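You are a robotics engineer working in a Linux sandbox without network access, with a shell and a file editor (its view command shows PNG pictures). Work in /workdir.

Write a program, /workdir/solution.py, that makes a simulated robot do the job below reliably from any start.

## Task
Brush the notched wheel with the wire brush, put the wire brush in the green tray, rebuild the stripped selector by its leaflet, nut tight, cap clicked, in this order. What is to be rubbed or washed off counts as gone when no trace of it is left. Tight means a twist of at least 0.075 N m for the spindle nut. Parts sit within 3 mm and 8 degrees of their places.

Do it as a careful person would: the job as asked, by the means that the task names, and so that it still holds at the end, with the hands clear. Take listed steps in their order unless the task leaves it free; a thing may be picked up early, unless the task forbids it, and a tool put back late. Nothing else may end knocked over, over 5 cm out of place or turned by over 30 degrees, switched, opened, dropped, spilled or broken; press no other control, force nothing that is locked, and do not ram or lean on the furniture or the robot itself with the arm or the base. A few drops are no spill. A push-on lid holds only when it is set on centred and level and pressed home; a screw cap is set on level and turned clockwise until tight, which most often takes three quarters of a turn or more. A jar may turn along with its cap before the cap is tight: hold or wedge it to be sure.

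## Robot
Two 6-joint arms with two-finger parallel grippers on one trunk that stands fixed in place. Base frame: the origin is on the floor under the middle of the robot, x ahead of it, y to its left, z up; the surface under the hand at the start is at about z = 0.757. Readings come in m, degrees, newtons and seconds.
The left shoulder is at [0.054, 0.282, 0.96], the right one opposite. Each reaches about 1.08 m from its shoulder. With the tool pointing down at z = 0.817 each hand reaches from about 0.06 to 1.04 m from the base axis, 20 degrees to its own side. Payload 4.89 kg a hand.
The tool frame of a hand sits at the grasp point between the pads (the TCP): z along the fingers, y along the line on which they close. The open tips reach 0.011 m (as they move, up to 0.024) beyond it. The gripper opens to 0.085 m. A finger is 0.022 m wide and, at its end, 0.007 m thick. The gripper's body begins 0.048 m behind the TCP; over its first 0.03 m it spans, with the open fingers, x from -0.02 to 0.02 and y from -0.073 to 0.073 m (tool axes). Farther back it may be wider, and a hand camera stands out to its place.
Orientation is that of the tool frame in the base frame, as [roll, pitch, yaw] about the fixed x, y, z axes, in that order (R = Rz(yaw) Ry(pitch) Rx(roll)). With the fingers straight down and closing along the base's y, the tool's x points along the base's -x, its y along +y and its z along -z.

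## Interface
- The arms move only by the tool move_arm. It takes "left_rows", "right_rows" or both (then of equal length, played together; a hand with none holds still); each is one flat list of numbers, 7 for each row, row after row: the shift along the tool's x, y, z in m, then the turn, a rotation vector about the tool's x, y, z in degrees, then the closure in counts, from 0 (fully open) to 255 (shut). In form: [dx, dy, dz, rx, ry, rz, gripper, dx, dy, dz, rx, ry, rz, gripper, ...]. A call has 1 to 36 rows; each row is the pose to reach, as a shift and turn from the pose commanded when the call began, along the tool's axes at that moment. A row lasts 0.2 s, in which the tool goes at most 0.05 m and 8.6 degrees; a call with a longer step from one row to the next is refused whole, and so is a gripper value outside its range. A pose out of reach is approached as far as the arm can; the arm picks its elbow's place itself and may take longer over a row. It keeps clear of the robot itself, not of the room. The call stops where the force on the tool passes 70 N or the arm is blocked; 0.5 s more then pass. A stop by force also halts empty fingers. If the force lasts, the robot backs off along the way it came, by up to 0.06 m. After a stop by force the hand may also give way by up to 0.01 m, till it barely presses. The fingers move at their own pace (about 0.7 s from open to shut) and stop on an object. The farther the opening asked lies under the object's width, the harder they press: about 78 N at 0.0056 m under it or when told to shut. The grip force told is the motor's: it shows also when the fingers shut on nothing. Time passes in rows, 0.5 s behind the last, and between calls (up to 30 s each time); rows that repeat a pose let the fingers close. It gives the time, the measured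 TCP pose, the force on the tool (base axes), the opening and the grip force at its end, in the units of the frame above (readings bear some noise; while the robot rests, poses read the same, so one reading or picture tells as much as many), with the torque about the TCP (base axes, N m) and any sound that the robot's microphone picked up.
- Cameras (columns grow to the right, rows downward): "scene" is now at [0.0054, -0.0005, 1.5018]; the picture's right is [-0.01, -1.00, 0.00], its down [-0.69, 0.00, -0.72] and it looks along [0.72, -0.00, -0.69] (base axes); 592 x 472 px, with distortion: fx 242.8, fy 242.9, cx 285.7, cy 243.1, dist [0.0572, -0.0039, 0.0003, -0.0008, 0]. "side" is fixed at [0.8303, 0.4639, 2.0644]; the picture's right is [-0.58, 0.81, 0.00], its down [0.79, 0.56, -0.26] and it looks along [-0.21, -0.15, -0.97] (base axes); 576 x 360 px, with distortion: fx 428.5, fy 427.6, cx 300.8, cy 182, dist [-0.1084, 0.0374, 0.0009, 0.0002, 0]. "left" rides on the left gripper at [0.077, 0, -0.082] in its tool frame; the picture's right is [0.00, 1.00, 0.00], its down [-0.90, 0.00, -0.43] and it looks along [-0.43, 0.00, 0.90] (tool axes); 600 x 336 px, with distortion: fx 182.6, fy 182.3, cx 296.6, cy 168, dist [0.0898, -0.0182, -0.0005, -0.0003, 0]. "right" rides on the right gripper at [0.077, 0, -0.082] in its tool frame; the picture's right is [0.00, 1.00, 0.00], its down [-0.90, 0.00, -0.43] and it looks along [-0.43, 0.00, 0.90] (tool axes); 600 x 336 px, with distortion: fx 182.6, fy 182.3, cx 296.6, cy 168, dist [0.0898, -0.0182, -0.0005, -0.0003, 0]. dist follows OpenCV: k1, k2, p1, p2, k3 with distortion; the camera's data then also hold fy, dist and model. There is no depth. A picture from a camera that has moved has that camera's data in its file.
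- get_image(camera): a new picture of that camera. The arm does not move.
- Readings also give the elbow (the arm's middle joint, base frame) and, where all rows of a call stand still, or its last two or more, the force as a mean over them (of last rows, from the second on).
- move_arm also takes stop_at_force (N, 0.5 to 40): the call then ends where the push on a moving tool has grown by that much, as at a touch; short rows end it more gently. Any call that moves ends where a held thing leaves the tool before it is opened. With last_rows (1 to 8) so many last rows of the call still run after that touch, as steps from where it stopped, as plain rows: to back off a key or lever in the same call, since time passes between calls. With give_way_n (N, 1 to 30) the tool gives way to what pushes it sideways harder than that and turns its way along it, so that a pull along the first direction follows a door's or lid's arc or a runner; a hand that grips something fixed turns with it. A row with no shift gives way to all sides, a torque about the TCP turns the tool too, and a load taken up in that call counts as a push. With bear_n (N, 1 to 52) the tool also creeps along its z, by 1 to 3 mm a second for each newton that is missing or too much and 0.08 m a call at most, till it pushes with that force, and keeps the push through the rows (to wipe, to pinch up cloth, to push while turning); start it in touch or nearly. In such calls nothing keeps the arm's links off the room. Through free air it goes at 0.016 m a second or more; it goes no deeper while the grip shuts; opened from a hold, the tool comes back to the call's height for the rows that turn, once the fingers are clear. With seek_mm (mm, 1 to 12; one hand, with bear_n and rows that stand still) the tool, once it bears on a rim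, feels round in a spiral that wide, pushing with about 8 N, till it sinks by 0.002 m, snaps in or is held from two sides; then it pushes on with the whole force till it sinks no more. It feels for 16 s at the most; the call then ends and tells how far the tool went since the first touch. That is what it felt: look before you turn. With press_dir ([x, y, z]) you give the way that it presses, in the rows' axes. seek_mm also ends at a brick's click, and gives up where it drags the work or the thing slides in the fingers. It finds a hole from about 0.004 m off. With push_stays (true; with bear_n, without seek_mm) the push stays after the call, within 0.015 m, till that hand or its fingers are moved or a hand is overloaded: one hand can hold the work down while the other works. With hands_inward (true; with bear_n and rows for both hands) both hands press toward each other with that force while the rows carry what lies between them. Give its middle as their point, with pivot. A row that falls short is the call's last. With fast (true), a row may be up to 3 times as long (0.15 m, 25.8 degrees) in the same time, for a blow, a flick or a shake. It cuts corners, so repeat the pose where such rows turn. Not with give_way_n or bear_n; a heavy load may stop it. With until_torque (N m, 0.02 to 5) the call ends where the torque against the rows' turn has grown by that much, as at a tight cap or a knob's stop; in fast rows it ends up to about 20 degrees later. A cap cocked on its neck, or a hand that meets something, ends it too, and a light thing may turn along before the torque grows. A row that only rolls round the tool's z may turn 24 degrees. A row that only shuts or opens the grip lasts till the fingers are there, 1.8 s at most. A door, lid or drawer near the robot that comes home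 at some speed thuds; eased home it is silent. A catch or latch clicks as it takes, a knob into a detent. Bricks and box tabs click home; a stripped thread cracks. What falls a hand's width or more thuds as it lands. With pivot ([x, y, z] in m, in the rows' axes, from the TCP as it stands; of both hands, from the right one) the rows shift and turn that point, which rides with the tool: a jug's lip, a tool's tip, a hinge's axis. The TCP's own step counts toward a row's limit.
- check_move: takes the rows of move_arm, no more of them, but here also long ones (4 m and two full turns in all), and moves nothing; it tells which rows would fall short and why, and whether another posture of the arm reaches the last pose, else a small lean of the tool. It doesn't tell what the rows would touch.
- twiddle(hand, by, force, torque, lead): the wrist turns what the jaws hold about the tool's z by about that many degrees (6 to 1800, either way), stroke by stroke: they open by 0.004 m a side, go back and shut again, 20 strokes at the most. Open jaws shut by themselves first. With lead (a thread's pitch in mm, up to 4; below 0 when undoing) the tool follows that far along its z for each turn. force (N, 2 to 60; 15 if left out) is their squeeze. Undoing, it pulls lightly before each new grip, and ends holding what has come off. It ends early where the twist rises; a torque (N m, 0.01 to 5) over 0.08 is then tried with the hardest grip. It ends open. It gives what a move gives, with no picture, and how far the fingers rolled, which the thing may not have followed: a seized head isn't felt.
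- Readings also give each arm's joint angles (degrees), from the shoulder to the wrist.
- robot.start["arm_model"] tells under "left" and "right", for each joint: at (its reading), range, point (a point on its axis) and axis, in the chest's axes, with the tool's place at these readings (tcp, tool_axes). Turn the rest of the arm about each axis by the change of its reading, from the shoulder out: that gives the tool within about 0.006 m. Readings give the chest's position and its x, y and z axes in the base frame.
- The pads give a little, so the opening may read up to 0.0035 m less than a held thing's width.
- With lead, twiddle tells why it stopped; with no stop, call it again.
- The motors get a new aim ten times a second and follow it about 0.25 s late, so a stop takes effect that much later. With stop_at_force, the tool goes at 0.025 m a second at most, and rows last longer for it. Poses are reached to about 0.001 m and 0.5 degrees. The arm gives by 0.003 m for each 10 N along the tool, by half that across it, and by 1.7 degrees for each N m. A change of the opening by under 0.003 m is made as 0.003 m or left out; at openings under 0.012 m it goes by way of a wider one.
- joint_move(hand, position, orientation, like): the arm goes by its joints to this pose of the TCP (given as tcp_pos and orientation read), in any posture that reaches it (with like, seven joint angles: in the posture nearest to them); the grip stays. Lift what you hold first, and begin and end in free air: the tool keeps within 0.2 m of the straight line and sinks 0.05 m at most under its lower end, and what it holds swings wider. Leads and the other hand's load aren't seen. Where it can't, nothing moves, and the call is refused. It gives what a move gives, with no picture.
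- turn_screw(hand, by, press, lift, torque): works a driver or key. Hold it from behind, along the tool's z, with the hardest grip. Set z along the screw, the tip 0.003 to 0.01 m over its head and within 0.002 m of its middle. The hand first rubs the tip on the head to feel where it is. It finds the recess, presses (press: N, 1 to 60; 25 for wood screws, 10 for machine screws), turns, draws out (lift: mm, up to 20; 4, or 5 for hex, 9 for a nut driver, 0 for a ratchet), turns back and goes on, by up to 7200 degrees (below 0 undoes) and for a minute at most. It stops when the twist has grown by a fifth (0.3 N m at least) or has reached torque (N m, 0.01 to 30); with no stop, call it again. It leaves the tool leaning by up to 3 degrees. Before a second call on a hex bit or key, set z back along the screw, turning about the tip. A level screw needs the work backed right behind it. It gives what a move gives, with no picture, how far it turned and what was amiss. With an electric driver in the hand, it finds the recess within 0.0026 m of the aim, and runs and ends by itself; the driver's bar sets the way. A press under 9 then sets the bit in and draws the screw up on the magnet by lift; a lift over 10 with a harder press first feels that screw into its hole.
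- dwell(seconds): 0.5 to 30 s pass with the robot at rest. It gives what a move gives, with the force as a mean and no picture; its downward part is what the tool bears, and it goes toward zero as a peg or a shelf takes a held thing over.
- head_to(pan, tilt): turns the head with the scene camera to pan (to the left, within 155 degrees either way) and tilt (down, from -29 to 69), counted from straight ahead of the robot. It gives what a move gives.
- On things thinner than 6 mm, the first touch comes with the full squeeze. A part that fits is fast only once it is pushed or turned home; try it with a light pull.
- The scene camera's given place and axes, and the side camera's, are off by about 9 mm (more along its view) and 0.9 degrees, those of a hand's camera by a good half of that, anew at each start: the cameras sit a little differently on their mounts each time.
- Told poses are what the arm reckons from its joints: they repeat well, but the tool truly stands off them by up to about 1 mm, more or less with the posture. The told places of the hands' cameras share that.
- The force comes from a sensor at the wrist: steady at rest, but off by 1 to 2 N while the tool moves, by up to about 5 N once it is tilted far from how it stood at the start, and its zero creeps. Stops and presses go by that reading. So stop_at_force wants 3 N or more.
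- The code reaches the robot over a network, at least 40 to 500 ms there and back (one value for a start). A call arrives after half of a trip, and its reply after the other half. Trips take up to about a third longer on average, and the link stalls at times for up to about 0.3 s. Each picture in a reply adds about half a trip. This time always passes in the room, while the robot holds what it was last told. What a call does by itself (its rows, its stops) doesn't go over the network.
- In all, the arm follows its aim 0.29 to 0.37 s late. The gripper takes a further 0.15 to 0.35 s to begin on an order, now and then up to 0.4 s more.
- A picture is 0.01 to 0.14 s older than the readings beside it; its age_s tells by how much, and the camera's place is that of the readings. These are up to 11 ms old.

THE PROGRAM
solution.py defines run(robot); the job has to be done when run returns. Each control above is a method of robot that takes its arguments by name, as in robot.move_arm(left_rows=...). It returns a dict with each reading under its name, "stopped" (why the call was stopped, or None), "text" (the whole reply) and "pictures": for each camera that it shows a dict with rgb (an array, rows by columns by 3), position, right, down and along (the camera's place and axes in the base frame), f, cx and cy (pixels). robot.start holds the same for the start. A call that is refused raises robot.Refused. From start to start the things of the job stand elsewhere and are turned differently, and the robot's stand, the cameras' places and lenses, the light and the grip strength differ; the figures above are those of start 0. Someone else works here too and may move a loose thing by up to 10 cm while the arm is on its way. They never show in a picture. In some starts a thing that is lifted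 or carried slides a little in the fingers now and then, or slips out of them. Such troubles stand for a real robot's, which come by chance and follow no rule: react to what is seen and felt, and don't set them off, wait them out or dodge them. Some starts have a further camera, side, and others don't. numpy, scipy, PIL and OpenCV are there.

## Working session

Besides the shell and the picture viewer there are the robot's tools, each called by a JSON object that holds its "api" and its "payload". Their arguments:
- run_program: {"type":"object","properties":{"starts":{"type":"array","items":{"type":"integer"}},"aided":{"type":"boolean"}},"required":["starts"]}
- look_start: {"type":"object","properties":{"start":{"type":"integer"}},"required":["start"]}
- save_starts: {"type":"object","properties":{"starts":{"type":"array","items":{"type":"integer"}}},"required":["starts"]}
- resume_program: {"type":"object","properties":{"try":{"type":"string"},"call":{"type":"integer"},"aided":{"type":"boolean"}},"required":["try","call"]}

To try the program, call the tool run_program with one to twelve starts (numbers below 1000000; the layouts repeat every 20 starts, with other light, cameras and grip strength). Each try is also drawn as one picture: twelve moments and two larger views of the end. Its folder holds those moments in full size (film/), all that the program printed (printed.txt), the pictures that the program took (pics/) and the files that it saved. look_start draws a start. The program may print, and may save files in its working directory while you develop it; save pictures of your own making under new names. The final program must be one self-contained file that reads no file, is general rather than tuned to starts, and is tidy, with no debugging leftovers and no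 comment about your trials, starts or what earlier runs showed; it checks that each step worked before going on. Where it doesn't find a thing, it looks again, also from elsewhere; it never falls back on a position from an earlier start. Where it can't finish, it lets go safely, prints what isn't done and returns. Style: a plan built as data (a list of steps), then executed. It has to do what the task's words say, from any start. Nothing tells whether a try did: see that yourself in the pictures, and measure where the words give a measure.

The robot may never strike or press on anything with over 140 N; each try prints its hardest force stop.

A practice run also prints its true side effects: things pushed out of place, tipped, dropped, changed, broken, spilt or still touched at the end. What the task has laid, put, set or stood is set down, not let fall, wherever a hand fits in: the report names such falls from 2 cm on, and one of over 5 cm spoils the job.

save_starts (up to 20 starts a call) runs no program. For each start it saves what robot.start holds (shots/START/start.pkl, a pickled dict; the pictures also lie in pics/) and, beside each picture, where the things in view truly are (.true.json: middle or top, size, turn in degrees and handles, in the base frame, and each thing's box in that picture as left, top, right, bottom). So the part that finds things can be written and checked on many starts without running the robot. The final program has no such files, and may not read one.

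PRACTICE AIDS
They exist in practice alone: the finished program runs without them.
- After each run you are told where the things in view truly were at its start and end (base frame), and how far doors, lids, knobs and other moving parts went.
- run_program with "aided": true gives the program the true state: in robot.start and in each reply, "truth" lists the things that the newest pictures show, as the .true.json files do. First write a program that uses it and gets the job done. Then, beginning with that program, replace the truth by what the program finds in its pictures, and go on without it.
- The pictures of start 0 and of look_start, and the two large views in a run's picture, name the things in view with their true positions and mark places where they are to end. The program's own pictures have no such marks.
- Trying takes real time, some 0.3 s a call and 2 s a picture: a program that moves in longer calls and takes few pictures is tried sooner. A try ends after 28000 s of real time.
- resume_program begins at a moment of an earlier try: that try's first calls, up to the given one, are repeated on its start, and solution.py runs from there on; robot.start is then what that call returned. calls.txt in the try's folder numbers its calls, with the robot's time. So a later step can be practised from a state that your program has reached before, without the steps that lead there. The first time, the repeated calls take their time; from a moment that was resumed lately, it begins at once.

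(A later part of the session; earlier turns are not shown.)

```bash
cd /workdir && cat src/34_search.py src/40_hand.py
```

```text
class Relief:
    """The height of everything on the bench, in cells of 1 mm."""

    CORNER, SHAPE = np.array([150, -1000]), (1100, 1900)

    def __init__(self, floor, bodies=(), clutter=()):
        self.z = np.full(self.SHAPE, floor, np.float32)
        self.bodies, self.layers = bodies, {}
        if len(clutter):
            self.add(clutter)
            self.z = cv2.dilate(self.z, np.ones((9, 9)))
        for body in bodies:
            self.add(body.world(body.model.skin))
        self.z = cv2.morphologyEx(self.z, cv2.MORPH_CLOSE, np.ones((3, 3)))

    def cells(self, points):
        return tuple(np.clip(points[..., i] - self.CORNER[i] + 0.5, 0, self.SHAPE[i] - 1).astype(np.int32) for i in (0, 1))

    def add(self, points):
        np.maximum.at(self.z, self.cells(points), points[:, 2].astype(np.float32))

    def height(self, points, margin=0):
        """The height under the points, with every thing widened by margin (or slimmed, below 0)."""
        if margin not in self.layers:
            self.layers[margin] = (cv2.dilate if margin > 0 else cv2.erode)(self.z, np.ones((2 * abs(margin) + 1,) * 2))
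        return self.layers[margin][self.cells(points)]

    def lift(self, points, margin=-1):
        """How far each set of points has to rise to rest on what lies under it."""
        return (self.height(points, margin) - points[..., 2]).max(-1)


def best_views(views, point, radius, count):
    merit = [view.shows(point, radius) ** 2 / length(view.eye - point) for view in views]
    return [views[i] for i in np.argsort(merit)[::-1][:count] if merit[i] > 0.4 * max(merit)]


def uncovered(view, prisms):
    """The pixels that show neither the fingers nor these prisms (given by their vertices)."""
    free = view.free.copy()
    for vertices in prisms:
        if ((vertices - view.eye) @ view.pose[:3, 2]).min() > 20:
            cv2.fillConvexPoly(free, cv2.convexHull(np.round(view.project(vertices)).astype(np.int32)), 0)
    return cv2.erode(free, np.ones((7, 7)))


def disagreement(views, relief, grid, prisms):
    """How much the views differ on the ground at the grid's points: they do where something lies there."""
    details, weights = [], []
    upper = grid[..., 2] > grid[..., 2].min() + 4
    for view in views:
        pixels, rays = view.project(grid), view.eye - grid
        seen = (sample(uncovered(view, prisms), pixels, cv2.INTER_NEAREST) > 0) & (length(rays) < 360)
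        for rise in (1, 3, 6):
            seen &= relief.height(grid + rays * rise / rays[..., 2:]) < grid[..., 2] + rise
        logs, detail = np.log(sample(view.rgb, pixels) + 20), 0
        for level in (upper, ~upper):
            mask = (seen & level).astype(np.float32)[..., None]
            fine, coarse = (blur(logs * mask, sigma) / (blur(mask, sigma)[..., None] + 1e-6) for sigma in (0.9, 6))
            detail += (fine - coarse) * mask
        details.append(detail)
        weights.append(np.float32(seen * (200 / length(rays)) ** 4))
    shares = np.array(weights)[..., None] / (np.sum(weights, 0)[..., None] + 1e-3)
    common = (shares * details).sum(0)
    contrast = cv2.morphologyEx(common, cv2.MORPH_GRADIENT, np.ones((3, 3))).mean(-1)
    return np.sqrt((shares * (details - common) ** 2).sum(0).mean(-1)) - 0.12 * contrast


def find_lumps(views, relief, grid, prisms):
    """Sets of ground points (of a 2 mm grid) on which unknown things lie, the plainest first."""
    grid = np.dstack([grid[..., :2], relief.height(grid)])
    merit = ndimage.median_filter(disagreement(views, relief, grid, prisms), 7)
    lumps = []
    while merit.max() > 0.035 and len(lumps) < 25:
        peak = np.unravel_index(merit.argmax(), merit.shape)
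        labels = ndimage.label((merit > 0.025 + 0.05 * merit[peak]) & (length(grid - grid[peak]) < 80))[0]
        lump = labels == labels[peak]
        lumps.append(grid[lump])
        merit[ndimage.binary_dilation(lump, iterations=3)] = 0
    return [lump for lump in lumps if len(lump) > 10]


def find_ridges(cloud, bench, span):
    """Poses of long, narrow and low things in a cloud of points, the plainest first."""
    step, centre, reach = 3.0, np.array([750, 0, bench]), 600
    cloud = cloud[length(cloud - centre) < reach - step] - centre
    heights = np.zeros((int(2 * reach / step),) * 2, np.float32)
    np.maximum.at(heights, tuple(((cloud[:, 1::-1] + reach) / step + 0.5).astype(int).T), cloud[:, 2])
    ridges = []
    for yaw in range(0, 180, 3):
        grid = level_grid(turn(Z, yaw), (-reach, reach), (-reach, reach), 0, step)
        turned = sample(heights, (grid[..., :2] + reach) / step, cv2.INTER_NEAREST)
        low, tall, taken = (cv2.blur(cells.astype(np.float32), (int(span / step), 5))
                            for cells in ((turned > 9) & (turned < 42), turned >= 42, turned > 12))
        fit = low - tall - sum(np.roll(taken, rows, 0) for rows in (-11, -7, 7, 11))
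        cell = np.unravel_index(fit.argmax(), fit.shape)
        ridges.append((fit[cell], shift(*centre + grid[cell]) @ turn(Z, yaw)))
    return [pose for fit, pose in sorted(ridges, key=lambda entry: -entry[0]) if fit > 0.08]


def guess_poses(part, scale, spot, views, relief):
    """Bodies of this part, with their heads within 4.5 mm of the spot, whose edges match the views best."""
    lies = part.lies[:, :3, :3]
    feelers = ((part.feelers - part.head) * scale @ lies.transpose(0, 2, 1)).astype(np.float32)
    squares = (spot + corners((-3, 0, 3), (-3, 0, 3), [0])).astype(np.float32)
    lifts = relief.lift(squares[:, None, None] + feelers)
    spot = np.r_[spot[:2], np.median(lifts)]
    centres = lifts + (lies @ (part.mass_centre - part.head))[:, 2] * scale
    square, lie = np.nonzero(centres < centres.min(1, keepdims=True) + 0.3 * part.radius + 2)
    heads = ((squares[square] + lifts[square, lie, None] * Z)[:, None] + corners((-0.75, 0.75), (-0.75, 0.75), [0])).reshape(-1, 3)
    lie = np.repeat(lie, 4)
    directions, all_points, all_tangents = part.aspects
    fit = np.zeros(len(lie))
    for view in views:
        aspect = (unit(view.eye - spot) @ lies @ directions.T).argmax(1)
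        turned = lies.transpose(0, 2, 1).astype(np.float32)
        flatten = (view.project(spot + np.eye(3) * 0.5) - view.project(spot - np.eye(3) * 0.5)).astype(np.float32)
        offsets = (all_points[aspect] - part.head.astype(np.float32)) @ turned * np.float32(scale)
        nearness = 1 / (1 + offsets @ np.float32(view.pose[:3, 2] / ((spot - view.eye) @ view.pose[:3, 2])))
        along = unit(all_tangents[aspect] @ (turned @ flatten))
        phase = -(along[..., 0] - 1j * along[..., 1]) ** 2
        pixels = (offsets @ flatten * nearness[..., None])[lie] + np.float32(view.project(heads) + 0.5)[:, None]
        index = pixels[..., 1].astype(np.int32) * view.free.shape[1] + pixels[..., 0].astype(np.int32)
        fit += (view.soft_edges.take(index, mode="clip") * phase[lie]).real.mean(1) / len(views)
        keep = np.argsort(-fit)[:len(fit) // 4 + 300]
        fit, heads, lie = fit[keep], heads[keep], lie[keep]
    bodies = []
    while len(bodies) < 4 and fit.max() > 0:
        best = fit.argmax()
        bodies.append(Body(part, shift(*heads[best]) @ part.lies[lie[best]] @ shift(*-part.head * scale), scale))
        bodies[-1].score = fit[best] * colour_share(bodies[-1], views)
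        fit[(np.einsum("nij,ij->n", lies, lies[lie[best]]) > 2.6)[lie]] = 0
    return bodies


def colour_share(body, views):
    inside = body.world(body.model.skin[::len(body.model.skin) // 150])
    shares = [body.model.colour(view.tint(view.project(inside))).mean() for view in views]
    return np.clip(0.2 + np.mean(shares) / 0.7, 0, 1)


def rate(body, views, blockers=()):
    """How well the body's edges show in the views, from 0 to 1; long straight edges count for less."""
    total, weights = 0, 5.0
    for view in views:
        _, pixels, normals, outline, _ = body.edges(view, blockers)
        if len(pixels):
            offsets, trust = find_edges(view, pixels, normals, 1.5)
            field = view.edge_field.view(np.float32).reshape(*view.free.shape, 2)
            along = unit(sample(field, pixels + normals * offsets[:, None])) @ [1, 1j] * (normals @ [1, -1j]) ** 2
            rarity = ((normals @ normals.T > 0.96).mean(1) + 0.03) ** -0.6
            weight = np.where(outline, 1, 0.6) * rarity / rarity.mean()
            total += weight @ (trust * np.exp(-0.5 * (offsets / 0.6) ** 2) * along.real.clip(0) ** 4)
            weights += weight.sum()
    return total / weights


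def settle(guess, views, relief):
    """The guess fitted to the views, and scored by its edges, its colour and its support."""
    blockers = [body for body in relief.bodies if body.model.hides(body.local(guess.feelers + Z), body.local(views[0].eye)).any()]
    body = refine(guess, views, np.diag([3, 3, 1, 5, 5, 10, 0]), (2.5, 2, 2, 1.5, 1.5), blockers)
    afloat = max(abs(relief.lift(body.world(body.model.skin[::20]))) - 1.5, 0)
    shown = np.mean([view.sees(view.project(body.feelers)) for view in views])
    body.score = rate(body, views, blockers) * colour_share(body, views) * min(0.3 + shown, 1) / (1 + (afloat / 4) ** 2)
    return body


def polish(body, views, relief):
    """Try the poses that are easily mistaken for this one, for as long as they fit better."""
    best = ranked([body] + [settle(body.at(body.pose @ miss), views, relief) for miss in body.model.near_misses])[0]
    return polish(best, views, relief) if best.score > 1.05 * body.score else best


def search(parts, scale, ground, views, relief):
    """The bodies of these parts that fit best with their heads over these ground points, best first."""
    spots = np.unique(np.round(ground[:, :2] / 9), axis=0) * 9
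    spots = np.c_[spots, np.zeros(len(spots))]
    guesses = [ranked(guess for spot in spots for guess in guess_poses(part, scale, spot, views, relief)) for part in parts]
    guesses = [guess for some in guesses for guess in some[:10 if some and some[0].model.radius > 18 else 4]]
    best = max((guess.likeness for guess in guesses), default=0)
    bodies = ranked(settle(guess, views, relief) for guess in guesses if guess.likeness > 0.55 * best)
    return ranked(polish(body, views, relief) for body in bodies[:3])


def search_along(part, scale, line, views, relief):
    """The bodies of a long part that fit best along the x axis of a pose, best first."""
    bodies = []
    for way, offset in itertools.product((0, 180), range(-90, 91, 30)):
        body = refine(Body(part, line @ shift(offset) @ turn(Z, way), scale), views, np.diag([5, 5, 0, 0, 0, 3, 0]), (6, 4, 3, 2))
        body = max((body.at(body.frame(slide)) for slide in range(-15, 16, 3)), key=lambda b: rate(b, views))
        bodies.append(settle(body, views, relief))
    return ranked(bodies)


def ranked(bodies):
    return sorted(bodies, key=lambda body: -body.likeness)


def levelled(body, views, relief):
    """The body set flat on the ground, if the views show it nearly so."""
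    axes = np.r_[body.pose[:3, :3].T, -body.pose[:3, :3].T]
    up = axes[axes[:, 2].argmax()]
    if angle(up, Z) > max(4.5, 90 / body.model.radius):
        return body
    flat = body.at(shift(*body.middle) @ turn(unit(np.cross(up, Z)), angle(up, Z)) @ shift(*-body.middle) @ body.pose)
    lift = relief.lift(flat.world(flat.model.skin)) + 0.5 * flat.model.cell
    if abs(lift) > 2.5:
        return body
    return body.at(refine(flat.at(raised(flat.pose, lift)), views, LEVEL, (2, 1.5, 1.5)).pose)

# ---------------------------------------------------------------- hands

DOWN = np.diag([-1.0, 1.0, -1.0, 1.0])
UPPER_ARM, FOREARM, WRIST_OFFSET, WRIST_LINK, TOOL_LENGTH = 425, 392, 133, 100, 242


class Trouble(Exception):
    """A step did not work out."""


def pointing(place, yaw=0.0, lean=0.0):
    """A tool pose with the fingers down; lean swings them away from the hand's camera."""
    return shift(*place) @ turn(Z, yaw) @ turn(Y, -lean) @ DOWN


def camera_at(place, yaw=0.0, lean=0.0):
    """The tool pose that brings the hand's camera to this place."""
    return pointing(place, yaw, lean) @ shift(*-MOUNT[:3, 3])


def share_in_sight(pose, points):
    """The share of the points that a hand camera shows, beside the fingers, from this tool pose."""
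    x, y, z = apply(inv(pose @ MOUNT), points).T
    return np.mean((np.abs(x) < 1.3 * z) & (np.abs(y + 0.3 * z) < 0.55 * z))


def swing_and_twist(pose):
    """Split a tool orientation into a lean (rotation vector) and a yaw of the upright tool."""
    axis = np.cross(-Z, pose[:3, 2])
    swing = unit(axis) * angle(-Z, pose[:3, 2])
    return swing, heading((turn(-swing) @ pose @ DOWN)[:3, 0])


def box_points(xs, ys, zs, step):
    points = corners(*[np.linspace(a, b, int((b - a) / step) + 2) for a, b in (xs, ys, zs)])
    return points[((points == points[0]) | (points == points[-1])).any(1)]


def tube_points(start, end, radius):
    across = np.linalg.svd([end - start])[2][1:]
    return (np.linspace(start, end, 6)[:, None] + disc(radius, sides=10) @ across).reshape(-1, 3)


@cache
def finger_points(gap):
    half, tip = gap / 2, tip_reach(gap)
    finger = np.r_[box_points((-11, 11), (half, half + 7.3), (tip - 24, tip), 3.0),
                   box_points((-7, 7), (half + 10, half + 13.5), (tip - 40, tip - 6), 4.0)]
    return np.r_[finger, finger * [1, -1, 1]]


@cache
def palm_points(gap):
    half, tip = gap / 2, tip_reach(gap)
    return np.r_[box_points((-20, 20), (-half - 35, half + 35), (-78, tip - 40), 12.0),
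                 box_points((40, 100), (-24, 24), (-115, -70), 12.0)]


class Hand:
    """One arm. load is the thing that it holds, as a body in the tool's frame."""

    def __init__(self, robot, name):
        self.robot, self.name = robot, name
        self.fix = np.eye(4)
        self.opening, self.load = FULL_GAP, None
        self.read(robot.start)
        self.aim = self.pose
        self.base = (np.array(robot.start["arm_model"][name]["point"][0]) + robot.start["chest position"]) * 1000
        self.side = np.sign(self.base[1])

    def read(self, reply):
        self.reply = reply
        self.pose = shift(*np.array(reply[self.name + "_tcp_pos"]) * 1000)
        self.pose[:3, :3] = Rotation.from_euler("xyz", reply[self.name + "_orientation"], degrees=True).as_matrix()
        self.gap = reply[self.name + "_finger_gap"] * 1000
        self.squeeze = reply[self.name + "_finger_force"]
        self.force = np.array(reply[self.name + "_wrist_force"], float)
        self.torque = np.array(reply[self.name + "_torque"], float)
        return reply

    def bearing(self, wrist):
        """The heading of the arm's plane when its wrist is at this place."""
        out = (wrist - self.base)[:2]
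        return heading(out) + self.side * np.degrees(np.arcsin(min(1, WRIST_OFFSET / length(out))))

    def yaw(self, pose):
        """The tool's yaw, counted through the middle of the wrist's range."""
        middle = self.bearing(apply(pose, -TOOL_LENGTH * Z))
        return middle + wrap(swing_and_twist(pose)[1] - middle)

    def joints(self, pose):
        """The places of the joints from the wrist to the elbow, or None if the pose is out of reach."""
        wrist = apply(pose, -TOOL_LENGTH * Z)
        ahead, normal = turn(Z, self.bearing(wrist))[:3, :2].T
        link = unit(np.cross(pose[:3, 2], normal))
        knuckle = wrist - WRIST_LINK * link
        end = knuckle + self.side * WRIST_OFFSET * normal
        span = length(end - self.base)
        near_trunk = length(knuckle[:2]) < 260 or (end - self.base) @ ahead < 150
        if span > UPPER_ARM + FOREARM - 7 or near_trunk or angle(link, -pose[:3, 0]) > 168 or abs(pose[:3, 2] @ normal) > 0.9:
            return None
        along = (span ** 2 + UPPER_ARM ** 2 - FOREARM ** 2) / (2 * span)
        line = (end - self.base) / span
        return wrist, knuckle, end, self.base + along * line + np.sqrt(UPPER_ARM ** 2 - along ** 2) * np.cross(line, normal)

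    def reaches(self, *poses):
        return all(self.joints(pose) is not None for pose in poses)

    def within_reach(self, pose):
        """The pose, shifted toward the middle of the arm's range as far as needed."""
        way = (self.base + [480, 0, 0] - pose[:3, 3]) * [1, 1, 0]
        shifted = (shift(*way * share) @ pose for share in np.linspace(0, 1, 50))
        return next((other for other in shifted if self.reaches(other)), pose)

    def clearance(self, pose, gap, relief, margin):
        """The least height of hand and arm over the relief; the fingers keep margin to the sides, the rest more."""
        joints = self.joints(pose)
        if joints is None:
            return -np.inf
        wrist, knuckle, end, elbow = joints
        arm = np.r_[tube_points(apply(pose, -78 * Z), wrist, 45), tube_points(wrist, knuckle, 55),
                    tube_points(1.4 * knuckle - 0.4 * end, 1.4 * end - 0.4 * knuckle, 50), tube_points(end, (end + elbow) / 2, 50)]
        return -max(relief.lift(apply(pose, finger_points(round(gap))), margin),
                    relief.lift(apply(pose, palm_points(round(gap))), margin + 4) + 2, relief.lift(arm, 20) + 15)

    def is_clear(self, pose, relief, gap):
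        """Whether hand, arm and load have room to spare at this pose."""
        if self.load and relief.lift(apply(pose, self.load.feelers), 12) > -8:
            return False
        return self.clearance(pose, gap, relief, 12) > 8

    def strain(self, pose):
        """A cost for the tool's lean, the wrist's turn and the arm's stretch."""
        wrist = apply(pose, -TOOL_LENGTH * Z)
        return angle(pose[:3, 2], -Z) / 4 + abs(self.yaw(pose) - self.bearing(wrist)) / 15 + length(wrist - self.base) / 40

    @property
    def held(self):
        return self.load.at(self.pose @ self.load.pose)

    def holding(self, pose):
        """The tool pose that brings the load to this pose."""
        return pose @ inv(self.load.pose)

    def path(self, start, goal, step, spin):
        (swing_a, _), (swing_b, _) = swing_and_twist(start), swing_and_twist(goal)
        yaw_a, yaw_b = self.yaw(start), self.yaw(goal)
        turning = np.hypot(length(swing_b - swing_a), yaw_b - yaw_a)
        count = int(max(length(goal[:3, 3] - start[:3, 3]) / step, turning / spin)) + 1
        return [shift(*start[:3, 3] * (1 - t) + goal[:3, 3] * t) @ turn(swing_a * (1 - t) + swing_b * t)
                @ turn(Z, yaw_a * (1 - t) + yaw_b * t) @ DOWN for t in np.arange(1, count + 1) / count]

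    def play(self, poses, **options):
        """Send tool poses as rows; the reply's "stopped" tells whether they were cut short."""
        for first in range(0, len(poses), 36):
            batch = poses[first:first + 36]
            counts = float(np.clip(255 * (1 - self.opening / FULL_GAP), 0, 255))
            steps = [inv(self.aim) @ pose for pose in batch]
            rows = [float(v) for s in steps for v in (*s[:3, 3] / 1000, *rotvec(s), counts)]
            reply = self.read(self.robot.move_arm(**{self.name + "_rows": rows}, **options))
            miss = inv(batch[-1]) @ self.pose
            steady = not reply["stopped"] and length(miss[:3, 3]) < 1.5 and length(steps[-1][:3, 3]) < 80
            self.aim = batch[-1] @ nudge(0.35 * np.r_[miss[:3, 3], rotvec(miss)]) if steady else self.pose
            if reply["stopped"]:
                break
        return reply

    def move(self, *goals, step=40.0, spin=7.0, opening=None, **options):
        if opening is not None:
            self.opening = opening
        poses = []
        for start, goal in zip((self.aim, *goals), goals):
            poses += self.path(start, goal, step, spin)
        while poses:
            turned = [length(rotvec(inv(self.aim) @ pose)) > 160 for pose in poses[:36]]
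            count = turned.index(True) if any(turned) else 36
            reply = self.play(poses[:count], **options)
            poses = [] if reply["stopped"] else poses[count:]
        return reply

    def go(self, *goals, **options):
        """Move through free air, and make sure that the hand got there with its load."""
        stopped = self.move(*goals, **options)["stopped"]
        self.check_load()
        if stopped or length((self.pose - goals[-1])[:3, 3]) > 6:
            raise Trouble(f"the {self.name} hand was held up")

    def touch(self, goal, force=4, step=1.0):
        """Creep toward the goal; tells whether something was touched on the way."""
        stopped = self.move(goal, step=step, spin=1.0, stop_at_force=force)["stopped"]
        self.check_load()
        return bool(stopped)

    def bear(self, force, rows=3, **options):
        """Press on the spot."""
        reply = self.play([self.aim] * rows, bear_n=force, **options)
        self.check_load()
        return reply

    @property
    def lost_load(self):
        return bool(self.load) and (self.gap < 3 or "left the tool" in (self.reply["stopped"] or ""))

    def check_load(self):
        if self.lost_load:
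            raise Trouble(f"the {self.load.model.name} slipped from the fingers")

    def grip(self, opening):
        self.opening = opening
        return self.play([self.aim])

    def twiddle(self, **options):
        reply = self.read(self.robot.twiddle(hand=self.name, **options))
        self.aim, self.opening = self.pose, self.gap
        return reply

    def look(self):
        picture = self.robot.get_image(camera=self.name)["pictures"][self.name]
        return View(picture, self)
```

```bash
cd /workdir && cat src/50_shop.py src/55_survey.py src/60_handle.py
```

```text
# ---------------------------------------------------------------- moving about the bench

BENCH_GUESS = 757.0
# Heights over the bench that are kept free, for things that may have come to lie or stand there unnoticed.
OVER_LYING, OVER_STANDING, OVER_SELECTOR = 30.0, 75.0, 100.0
PARTS_AREA = (-390, 400), (-250, 130)
NEAR_AREA = (-170, 170), (-170, 170)
WIDE_AREA = (-400, 600), (-300, 320)
# Camera places (in the frame of the board), with the tool's yaw and lean.
HIGH_VIEWS = ([((-250, y, 440), 0, 0) for y in (-230, -140, -50, 40)]
              + [((x, y, 430), 0, 0) for x, y in zip(range(-140, 600, 100), itertools.cycle((-60, -190)))])
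LOW_VIEWS = ([((x, -195, 175), 0, 0) for x in range(-275, 400, 110)]
             + [((x, y, 260), 0, 0) for x, y in ((520, -150), (480, 0))]
             + [((x, 110, 260), 0, 20) for x in range(420, 100, -90)]
             + [((x, -40, 215), 0, 0) for x in range(330, -300, -120)])
NEAR_VIEWS = [((x, y, 200), 0, 0) for x, y in ((-100, -140), (0, -140), (100, -140), (100, 0), (0, 0), (-100, 0))]
GRAIN_VIEWS = [((0, 0, 150), 0, -22), ((0, -90, 160), 0, 35), ((-60, 0, 145), -85, 15), ((0, -20, 250), 0, 0),
               ((60, 0, 145), 85, 15), ((0, 20, 150), 60, -22)]
# Camera offsets from a thing, as shares of the camera's height over it, with the tool's lean.
CLOSE_VIEWS = [((-0.45, 0.75), 20), ((-1.0, 0), 25), ((-0.45, -0.75), 20), ((-0.1, 0), 0)]


class Workshop:
    """The two hands and what is known of the bench.

    loose: the bodies that lie about; fitted: those on the housing.
    """

    def __init__(self, robot):
        self.robot = robot
        self.left, self.right = self.hands = Hand(robot, "left"), Hand(robot, "right")
        self.bench, self.scale = BENCH_GUESS, 0.96
        self.board = self.housing = self.tray = None
        self.clutter = np.zeros((0, 3))
        self.loose, self.fitted = [], []

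    @property
    def selector(self):
        return [self.housing, *self.fitted]

    def mounted(self, part):
        return next(body for body in self.fitted if body.model is part)

    def move_selector(self, pose):
        change = pose @ inv(self.housing.pose)
        self.housing, *self.fitted = (Body(body.model, change @ body.pose, self.scale) for body in self.selector)

    @property
    def front(self):
        """A frame on the bench in front of the board, midway between the arms, with x to the back."""
        line = self.board.world([(x, -235, 0) for x in range(-300, 301, 10)])
        x, y, _ = line[np.abs(line[:, 1]).argmin()]
        return shift(x, y, self.bench) @ turn(Z, heading(self.board.pose[:3, 1]))

    def bodies(self, without=None):
        fixed = [self.board, *self.selector] if self.housing else []
        return [body for body in (*fixed, self.tray, *self.loose) if body is not None and body is not without]

    def relief(self, without=None, floor=0.0):
        return Relief(self.bench + floor, self.bodies(without), self.clutter)

    def ground(self):
        return Relief(self.bench, [body for body in (self.board, *self.selector, self.tray) if body])

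    def nearer_hand(self, point):
        """The hand to look at this point with: an empty one, and the nearer of two."""
        return min(self.hands, key=lambda hand: (bool(hand.load), length(hand.base - point)))

    def other(self, hand):
        return self.right if hand is self.left else self.left

    def park(self, hand):
        rest = pointing((470, 520 * hand.side, self.bench + 390))
        if length((hand.aim - rest)[:3, 3]) > 20 and not hand.load:
            self.travel(hand, rest, alone=False)

    def travel(self, hand, goal, opening=None, floor=OVER_LYING, alone=True):
        """Bring a hand to a pose in free air, over whatever is in the way; the other hand makes room."""
        if alone:
            self.park(self.other(hand))
        relief = self.relief(floor=floor if length((goal - hand.aim)[:2, 3]) < 160 else max(floor, OVER_STANDING))
        gaps = {hand.gap, hand.gap if opening is None else opening}

        def is_clear(pose):
            return all(hand.is_clear(hand.within_reach(pose), relief, gap) for gap in gaps)

        start, end = hand.aim, goal
        level = min(start[2, 3], end[2, 3])
        while level < self.bench + 420 and not all(map(is_clear, [start] + hand.path(start, end, 20, 7))):
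            level += 25
            start, end = (hand.within_reach(raised(pose, max(0, level - pose[2, 3]))) for pose in (hand.aim, goal))
        if start[2, 3] > hand.aim[2, 3]:
            hand.go(start)
        hand.go(end, goal, opening=opening)

    def look_from(self, hand, pose, floor):
        self.travel(hand, pose, None if hand.load else FULL_GAP, floor)
        view = hand.look()
        if hand.load:
            view.free = uncovered(view, hand.held.hulls)
        return view

    def viewpoint(self, hand, place, yaw, lean, relief):
        """The tool pose with the camera as near to this place as reach and room allow."""
        for rise in range(0, 300, 10):
            pose = hand.within_reach(camera_at(place + rise * Z, yaw, lean))
            if hand.is_clear(raised(pose, -1), relief, hand.gap if hand.load else FULL_GAP):
                break
        return pose

    def sweep(self, frame, stations, hand=None, floor=OVER_STANDING):
        """Pictures from stations in a frame whose y points to the back, each by the nearer hand."""
        relief = self.relief(floor=floor + 2)
        stations = [(apply(frame, place), yaw + heading(frame[:3, 1]), lean) for place, yaw, lean in stations]
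        return [self.look_from(h, self.viewpoint(h, *station, relief), floor)
                for h in sorted(self.hands, key=lambda h: abs(h.aim[1, 3]))
                for station in stations if h is (hand or self.nearer_hand(station[0]))]

    def inspect(self, points, hand=None, floor=OVER_LYING, facing=None):
        """Close pictures of these points from several sides."""
        middle = points.mean(0)
        hand = hand or self.nearer_hand(middle)
        relief, ground = self.relief(floor=floor + 2), self.relief()
        height = 75 + min(length(points - middle).max(), 120)
        facing = hand.bearing(middle) if facing is None else facing

        def station(yaw, offset, lean):
            place = apply(shift(*middle) @ turn(Z, yaw), np.r_[offset, 1] * height)
            pose = self.viewpoint(hand, place, yaw, lean, relief)
            if share_in_sight(pose, points) == 1:
                return pose
            return max(pose, self.viewpoint(hand, place, yaw, lean + 20, relief), key=lambda p: share_in_sight(p, points))

        def cost(yaw, poses):
            eyes = [apply(pose, MOUNT[:3, 3]) for pose in poses]
            hidden = sum(ground.lift(np.linspace(eye, middle, 60)[:45]) > 0 for eye in eyes)
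            missed = sum(1 - share_in_sight(pose, points) for pose in poses)
            spread = sum(angle(a - middle, b - middle) for a, b in itertools.combinations(eyes, 2))
            return length(eyes - middle).sum() + 150 * hidden + 500 * missed - spread + 0.4 * abs(yaw - facing)

        rounds = [(yaw, [station(yaw, *view) for view in CLOSE_VIEWS]) for yaw in hand.bearing(middle) + np.arange(-135, 136, 45)]
        return [self.look_from(hand, pose, floor) for pose in min(rounds, key=lambda entry: cost(*entry))[1]]


# ---------------------------------------------------------------- looking round

SURE, LIKELY = 1.15, 0.9


def sight_board(shop):
    """Find the parts board roughly, turning the head if it does not show at once."""
    robot = shop.robot
    views = [View(picture) for name, picture in robot.start["pictures"].items() if name != "side"]
    for pan, tilt in ((0, 50), (25, 45), (-25, 45), (0, 35)):
        pose = find_board(views, shop.bench + 9)
        if pose is not None:
            shop.board, shop.housing = Body(BOARD, pose, shop.scale), Body(HOUSING, pose, shop.scale)
            return
        for hand in shop.hands:
            hand.go(raised(hand.aim, shop.bench + 390 - hand.aim[2, 3]))
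            shop.park(hand)
        robot.head_to(pan=pan, tilt=tilt)
        views.append(View(robot.get_image(camera="scene")["pictures"]["scene"]))
    raise Trouble("the parts board is not in sight")


def measure_board(shop, views, growth=0):
    """Fit the board to the views, and its size too if it may grow; the housing goes with it."""
    board = shop.board.at(raised(shop.board.pose, shop.bench - shop.board.foot))
    board = refine(board, views, np.diag([10, 10, 0, 0, 0, 3, growth]), (14, 12, 9, 6, 4, 3, 2, 2))
    board.pose = raised(board.pose, shop.bench - board.foot)
    housing = board.pose @ inv(shop.board.pose) @ shop.housing.pose
    shop.board, shop.scale = board, board.scale
    shop.move_selector(housing)


def calibrate_hand(shop, hand):
    for aside in (0, 100, -100):
        frame = shop.front @ turn(Z, -90) @ shift(aside - 40 * hand.side, 0, 9)
        found = calibrate(shop.sweep(frame, GRAIN_VIEWS, hand, OVER_LYING), frame[:3, 3] - 9 * Z)
        if found:
            hand.fix = found[0]
            return found[1]
    raise Trouble(f"the {hand.name} camera cannot be calibrated")


def sight_tray(shop, views):
    fit, pose = match_rectangles(views, (700, -100, shop.bench + 6), 750, range(-180, 0, 3),
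                                 [(is_green, (-144, 144), (-38, 38), 1.0)])
    if fit > 0.85:
        tray = Body(TRAY, raised(pose, -6), shop.scale)
        shop.tray = refine(tray, best_views(views, tray.middle, 100, 5), np.diag([8, 8, 0, 0, 0, 3, 0]), (8, 6, 4, 3, 2, 2))
    return fit > 0.85


def map_bench(shop):
    """Find the board and the tray, map the clutter round them and calibrate the hand cameras."""
    sight_board(shop)
    for hand in shop.hands:
        hand.go(hand.within_reach(raised(hand.aim, shop.bench + 390 - hand.aim[2, 3])))
    views = shop.sweep(shop.board.pose, HIGH_VIEWS)
    measure_board(shop, views, growth=3)
    shop.clutter = np.vstack([clutter_points([v for v in views if v.hand is hand], shop.bench + 60) for hand in shop.hands])
    shop.bench = np.mean([calibrate_hand(shop, hand) for hand in sorted(shop.hands, key=lambda h: abs(h.aim[1, 3]))])
    for view in views:
        view.correct(view.hand.fix)
    measure_board(shop, views, growth=3)
    if not sight_tray(shop, views):
        raise Trouble("the green tray is not in sight")


def take_stock(shop):
    """Find the brush and the selector's parts."""
    views = shop.sweep(shop.board.pose, LOW_VIEWS)
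    measure_board(shop, views, growth=3)
    shop.housing = refine(shop.housing, best_views(views, shop.housing.middle, 70, 6), LEVEL)
    sight_tray(shop, views)
    shop.loose = [Body(SPINDLE, shop.board.frame(*SPINDLE_STAND), shop.scale)]
    cloud = clutter_points(views, shop.bench)
    clutter = np.vstack([shop.clutter, cloud[cloud[:, 2] > shop.bench + 15]])
    x, y, z = shop.board.local(clutter).T
    shop.clutter = clutter[(np.abs(x - 10) > 350) | (y > 100) | (z > 120)]
    explain_clutter(shop, shop.tray)
    spot_brush(shop, views, cloud)
    spot_parts(shop, views, level_grid(shop.board.pose, *PARTS_AREA, 0, 2))


def explain_clutter(shop, body):
    """Take a recognised thing out of the clutter."""
    outside = np.abs(body.local(shop.clutter) - body.model.middle) - (body.model.high - body.model.middle)
    shop.clutter = shop.clutter[outside.max(1) > 14]


def missing_parts(shop):
    missing = list(KIT)
    for body in (*shop.loose, *shop.fitted, shop.left.load, shop.right.load):
        if body and body.model in missing:
            missing.remove(body.model)
    return missing


def spot_brush(shop, views, cloud):
    """Look closely at the ridges in the cloud until one proves to be the brush."""
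    ground, lines = shop.ground(), []
    for line in find_ridges(cloud[cloud[:, 2] > ground.height(cloud, 4) + 6], shop.bench, 220 * shop.scale):
        if all(length((line - other)[:3, 3]) > 60 for other in lines):
            lines.append(line)
    guesses = [search_along(BRUSH, shop.scale, line, best_views(views, line[:3, 3], 100, 3), ground)[0] for line in lines[:4]]
    for guess in ranked(guesses)[:2]:
        brush = search_along(BRUSH, shop.scale, guess.pose, shop.inspect(guess.feelers), ground)[0]
        if brush.likeness > 1:
            shop.loose.append(brush)
            return explain_clutter(shop, brush)


def spot_parts(shop, views, grid):
    """Look closely at whatever lies on the grid until no part is missing."""
    ground, known = shop.ground(), shop.relief()
    hulls = [hull for body in shop.bodies() for hull in body.hulls][1:]
    floor = OVER_STANDING if SPINDLE in missing_parts(shop) else OVER_LYING

    def is_unknown(lump):
        return np.mean(known.height(lump, 8) > ground.height(lump, 8) + 2) < 0.6

    def accept(body):
        if body.model in missing_parts(shop) and all(length(body.middle - other.middle) > 8 for other in shop.loose):
            shop.loose.append(body)

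    lumps, doubtful = list(filter(is_unknown, find_lumps(views, ground, grid, hulls))), []
    count = len(missing_parts(shop))
    for lump in sorted(lumps[:count], key=lambda lump: lump[0, 1]) + lumps[count:count + 8]:
        parts = [part for part in dict.fromkeys(missing_parts(shop)) if len(lump) > 4 * (part.radius - 15)]
        if parts and is_unknown(lump):
            close = shop.inspect(0.7 * lump + 0.3 * lump.mean(0) + 6 * Z, floor=floor)
            for body in search({*parts, NUT, CAP, SPRING}, shop.scale, lump, close, ground)[:1]:
                (accept if body.likeness > SURE else doubtful.append)(levelled(body, close, ground))
            known = shop.relief()
    for body in ranked(doubtful):
        if body.likeness > LIKELY:
            accept(body)


def confirm(shop, body):
    """A fresh fit of a body that is believed to lie there, or None."""
    part, ground = body.model, shop.ground()
    views = shop.inspect(body.feelers, floor=OVER_STANDING if part is SPINDLE else OVER_LYING)
    found = [polish(settle(body, views, ground), views, ground)]
    if found[0].likeness < SURE or found[0].score < 0.8 * body.score or not body.score:
        around = level_grid(shift(*body.middle), *[(-part.radius - 12, part.radius + 12)] * 2, 0, 6).reshape(-1, 3)
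        found += (search_along(part, shop.scale, body.pose, views, ground) if part is BRUSH
                  else search([part], shop.scale, around, views, ground))
    others = Relief(shop.bench, [other for other in shop.loose if other is not body])
    best = ranked(b for b in found if b is found[0] or others.height(b.middle) < b.middle[2])[0]
    return levelled(best, views, ground) if best.likeness > LIKELY else None


def locate(shop, part):
    """Where a loose part lies now; if it is not where it was, search round that place and then all over."""
    place = shop.board.pose
    for extent in ("near", "board", "wide", None):
        for body in [body for body in shop.loose if body.model is part][::-1]:
            fresh = confirm(shop, body)
            shop.loose.remove(body)
            if fresh:
                shop.loose.append(fresh)
                return fresh
            place = shop.board.frame(*shop.board.local(body.middle)[:2])
        if extent is None:
            raise Trouble(f"the {part.name} is not to be found")
        frame, stations, area = {"near": (place, NEAR_VIEWS, NEAR_AREA), "board": (shop.board.pose, LOW_VIEWS, PARTS_AREA),
                                 "wide": (shop.board.frame(-40, -50, 20), LOW_VIEWS, WIDE_AREA)}[extent]
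        views = shop.sweep(frame, stations)
        if stations is LOW_VIEWS:
            measure_board(shop, views)
        if part is BRUSH:
            spot_brush(shop, views, clutter_points(views, shop.bench))
        else:
            spot_parts(shop, views, level_grid(frame, *area, 0, 2))


# ---------------------------------------------------------------- taking and setting down

STAND_OFF = 25.0
Hold = namedtuple("Hold", "cost hand body grip opening")


def ways_to_hold(body, grips, hands, relief, seat=None):
    """The holds that have room at the body (and reach its seat, if one is given), the best first."""
    holds = []
    for twin, grip in itertools.product([body.at(body.pose @ scaled(t, body.scale)) for t in body.model.twins], grips):
        tool, width = grip.tool(twin), grip.width * body.scale
        if angle(tool[:3, 2], -Z) > 62:
            continue
        way_in = [tool @ shift(0, 0, -back) for back in (0, 8, STAND_OFF)]
        later = [] if seat is None else [raised(grip.tool(twin.at(seat)), height) for height in (0, 70)]
        for hand in hands:
            if not hand.reaches(*way_in, raised(tool, STAND_OFF), *later) or hand.clearance(tool, width, relief, 0) < 0.2:
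                continue
            for room, margin, cost in ((4, 3, 0), (3, 1, 8), (1.5, 1, 20)):
                if all(hand.clearance(pose, width + 2 * room, relief, margin) > 0.2 for pose in way_in):
                    cost += grip.cost + sum(hand.strain(pose) for pose in [tool] + later[:1])
                    holds.append(Hold(cost, hand, twin, grip, width + 2 * room))
                    break
    return sorted(holds, key=lambda hold: hold.cost)


def free_places(shop, body, relief):
    """The body, turned as it is, on free spots of the bench in front of the board."""
    for aside, back in itertools.product((0, 70, -70, 140, -140, 210), (0, -35)):
        spot = apply(shop.front, (back, aside, 0))
        placed = body.at(shift(*spot - [*body.middle[:2], body.foot]) @ body.pose)
        points = placed.feelers
        if relief.height(points, 30).max() < shop.bench + 1 and apply(inv(shop.front), points)[:, 0].min() > -80:
            yield placed


def plan_move(shop, body, grips, hands, seat):
    """A hold and a place on the bench that bring the body nearer to being taken with one of the grips."""
    part, relief = body.model, shop.relief(without=body)
    holds = ways_to_hold(body, part.carries, [hand for hand in shop.hands if not hand.load], relief)
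    plans = []
    for rest, spin in itertools.product(part.rests, spins(30)):
        placed = next(free_places(shop, body.at(shop.front @ spin @ rest), relief), None)
        turns_left = round(angle(rest[:3, 2], Z) / 90)
        then = placed and ([] if turns_left else ways_to_hold(placed, grips, hands, relief, seat))
        if not placed or not (turns_left or then):
            continue
        for hold in holds:
            tool = hold.grip.tool(placed)
            if angle(tool[:3, 2], -Z) > 62:
                continue
            drop = max(0.0, 0.5 - hold.hand.clearance(tool, hold.opening, relief, 1))
            if drop < 9:
                cost = hold.cost + hold.hand.strain(tool) + 4 * drop + (200 * turns_left or then[0].cost)
                plans.append((cost, hold, placed.pose))
    if not plans:
        raise Trouble(f"no hand can get at the {part.name}")
    return min(plans, key=lambda plan: plan[0])[1:]


def pick(shop, body, hold):
    hand, tool, name = hold.hand, hold.grip.tool(hold.body), body.model.name
    ready = tool @ shift(0, 0, -STAND_OFF)
    shop.travel(hand, ready, hold.opening)
    view = hand.look()
    seen = refine(body, [view], np.diag([3, 3, 0, 0, 0, 0, 0]), (2.5, 2, 1.5))
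    if length(seen.middle - body.middle) > 2.5 or rate(seen, [view]) < 0.4 * body.score:
        raise Trouble(f"the {name} has been moved")
    hand.touch(tool, force=6, step=4)
    if length((hand.pose - tool)[:3, 3]) > 2:
        hand.go(ready, step=8)
        raise Trouble(f"the fingers met something at the {name}")
    hand.grip(0)
    if abs(hand.gap - hold.grip.width * body.scale) > 2:
        hand.grip(hold.opening)
        hand.go(ready, step=8)
        raise Trouble(f"the fingers missed the {name}")
    held = inv(tool) @ hold.body.pose
    held[:3, 3] += (inv(hand.pose) @ tool)[:3, 3] * [1, 0, 1]
    hand.load = hold.body.at(held)
    shop.loose.remove(body)
    hand.go(raised(hand.aim, STAND_OFF), step=5)


def let_go(hand):
    """Open the fingers a little and draw them back; gives the body where it was left."""
    body, hand.load = hand.held, None
    hand.grip(hand.gap + 7)
    hand.go(hand.aim @ shift(0, 0, -STAND_OFF), step=6)
    return body


def set_down(shop, hand, pose):
    """Lower the load to this pose until it bears, and leave it there."""
    tool = hand.holding(pose)
    shop.travel(hand, raised(tool, 16))
    hand.touch(raised(tool, -4), step=1.5)
    body = let_go(hand)
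    shop.loose.append(Body(body.model, pose, body.scale))


def make_ready(shop, part, grips, hands, seat=None):
    """Find a part, and move or turn it over until one of these hands can take it with one of these grips."""
    for _ in range(5):
        body = locate(shop, part)
        holds = ways_to_hold(body, grips, hands, shop.relief(without=body), seat)
        if holds:
            return body, holds[0]
        hold, place = plan_move(shop, body, grips, hands, seat)
        pick(shop, body, hold)
        set_down(shop, hold.hand, place)
    raise Trouble(f"the {part.name} does not come to lie right")


def fetch(shop, part, grips, hands, seat=None):
    """Take a part; gives the hand that holds it."""
    body, hold = make_ready(shop, part, grips, hands, seat)
    pick(shop, body, hold)
    return hold.hand


def empty_hand(shop, hand):
    """After trouble: note where a lost load fell, or set a held one down on the bench."""
    if hand.lost_load:
        body = let_go(hand)
        shop.loose.append(Body(body.model, raised(body.pose, shop.ground().lift(body.feelers)), body.scale))
    elif hand.load:
        relief, body = shop.relief(), hand.held
        poses = [placed.pose for rest, spin in itertools.product(body.model.rests, spins(30))
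                 for placed in itertools.islice(free_places(shop, body.at(shop.front @ spin @ rest), relief), 1)
                 if hand.clearance(hand.holding(placed.pose), hand.gap + 7, relief, 1) > -9]
        if not poses:
            raise Trouble(f"there is no room for the {body.model.name}")
        set_down(shop, hand, min(poses, key=lambda pose: hand.strain(hand.holding(pose))))
```

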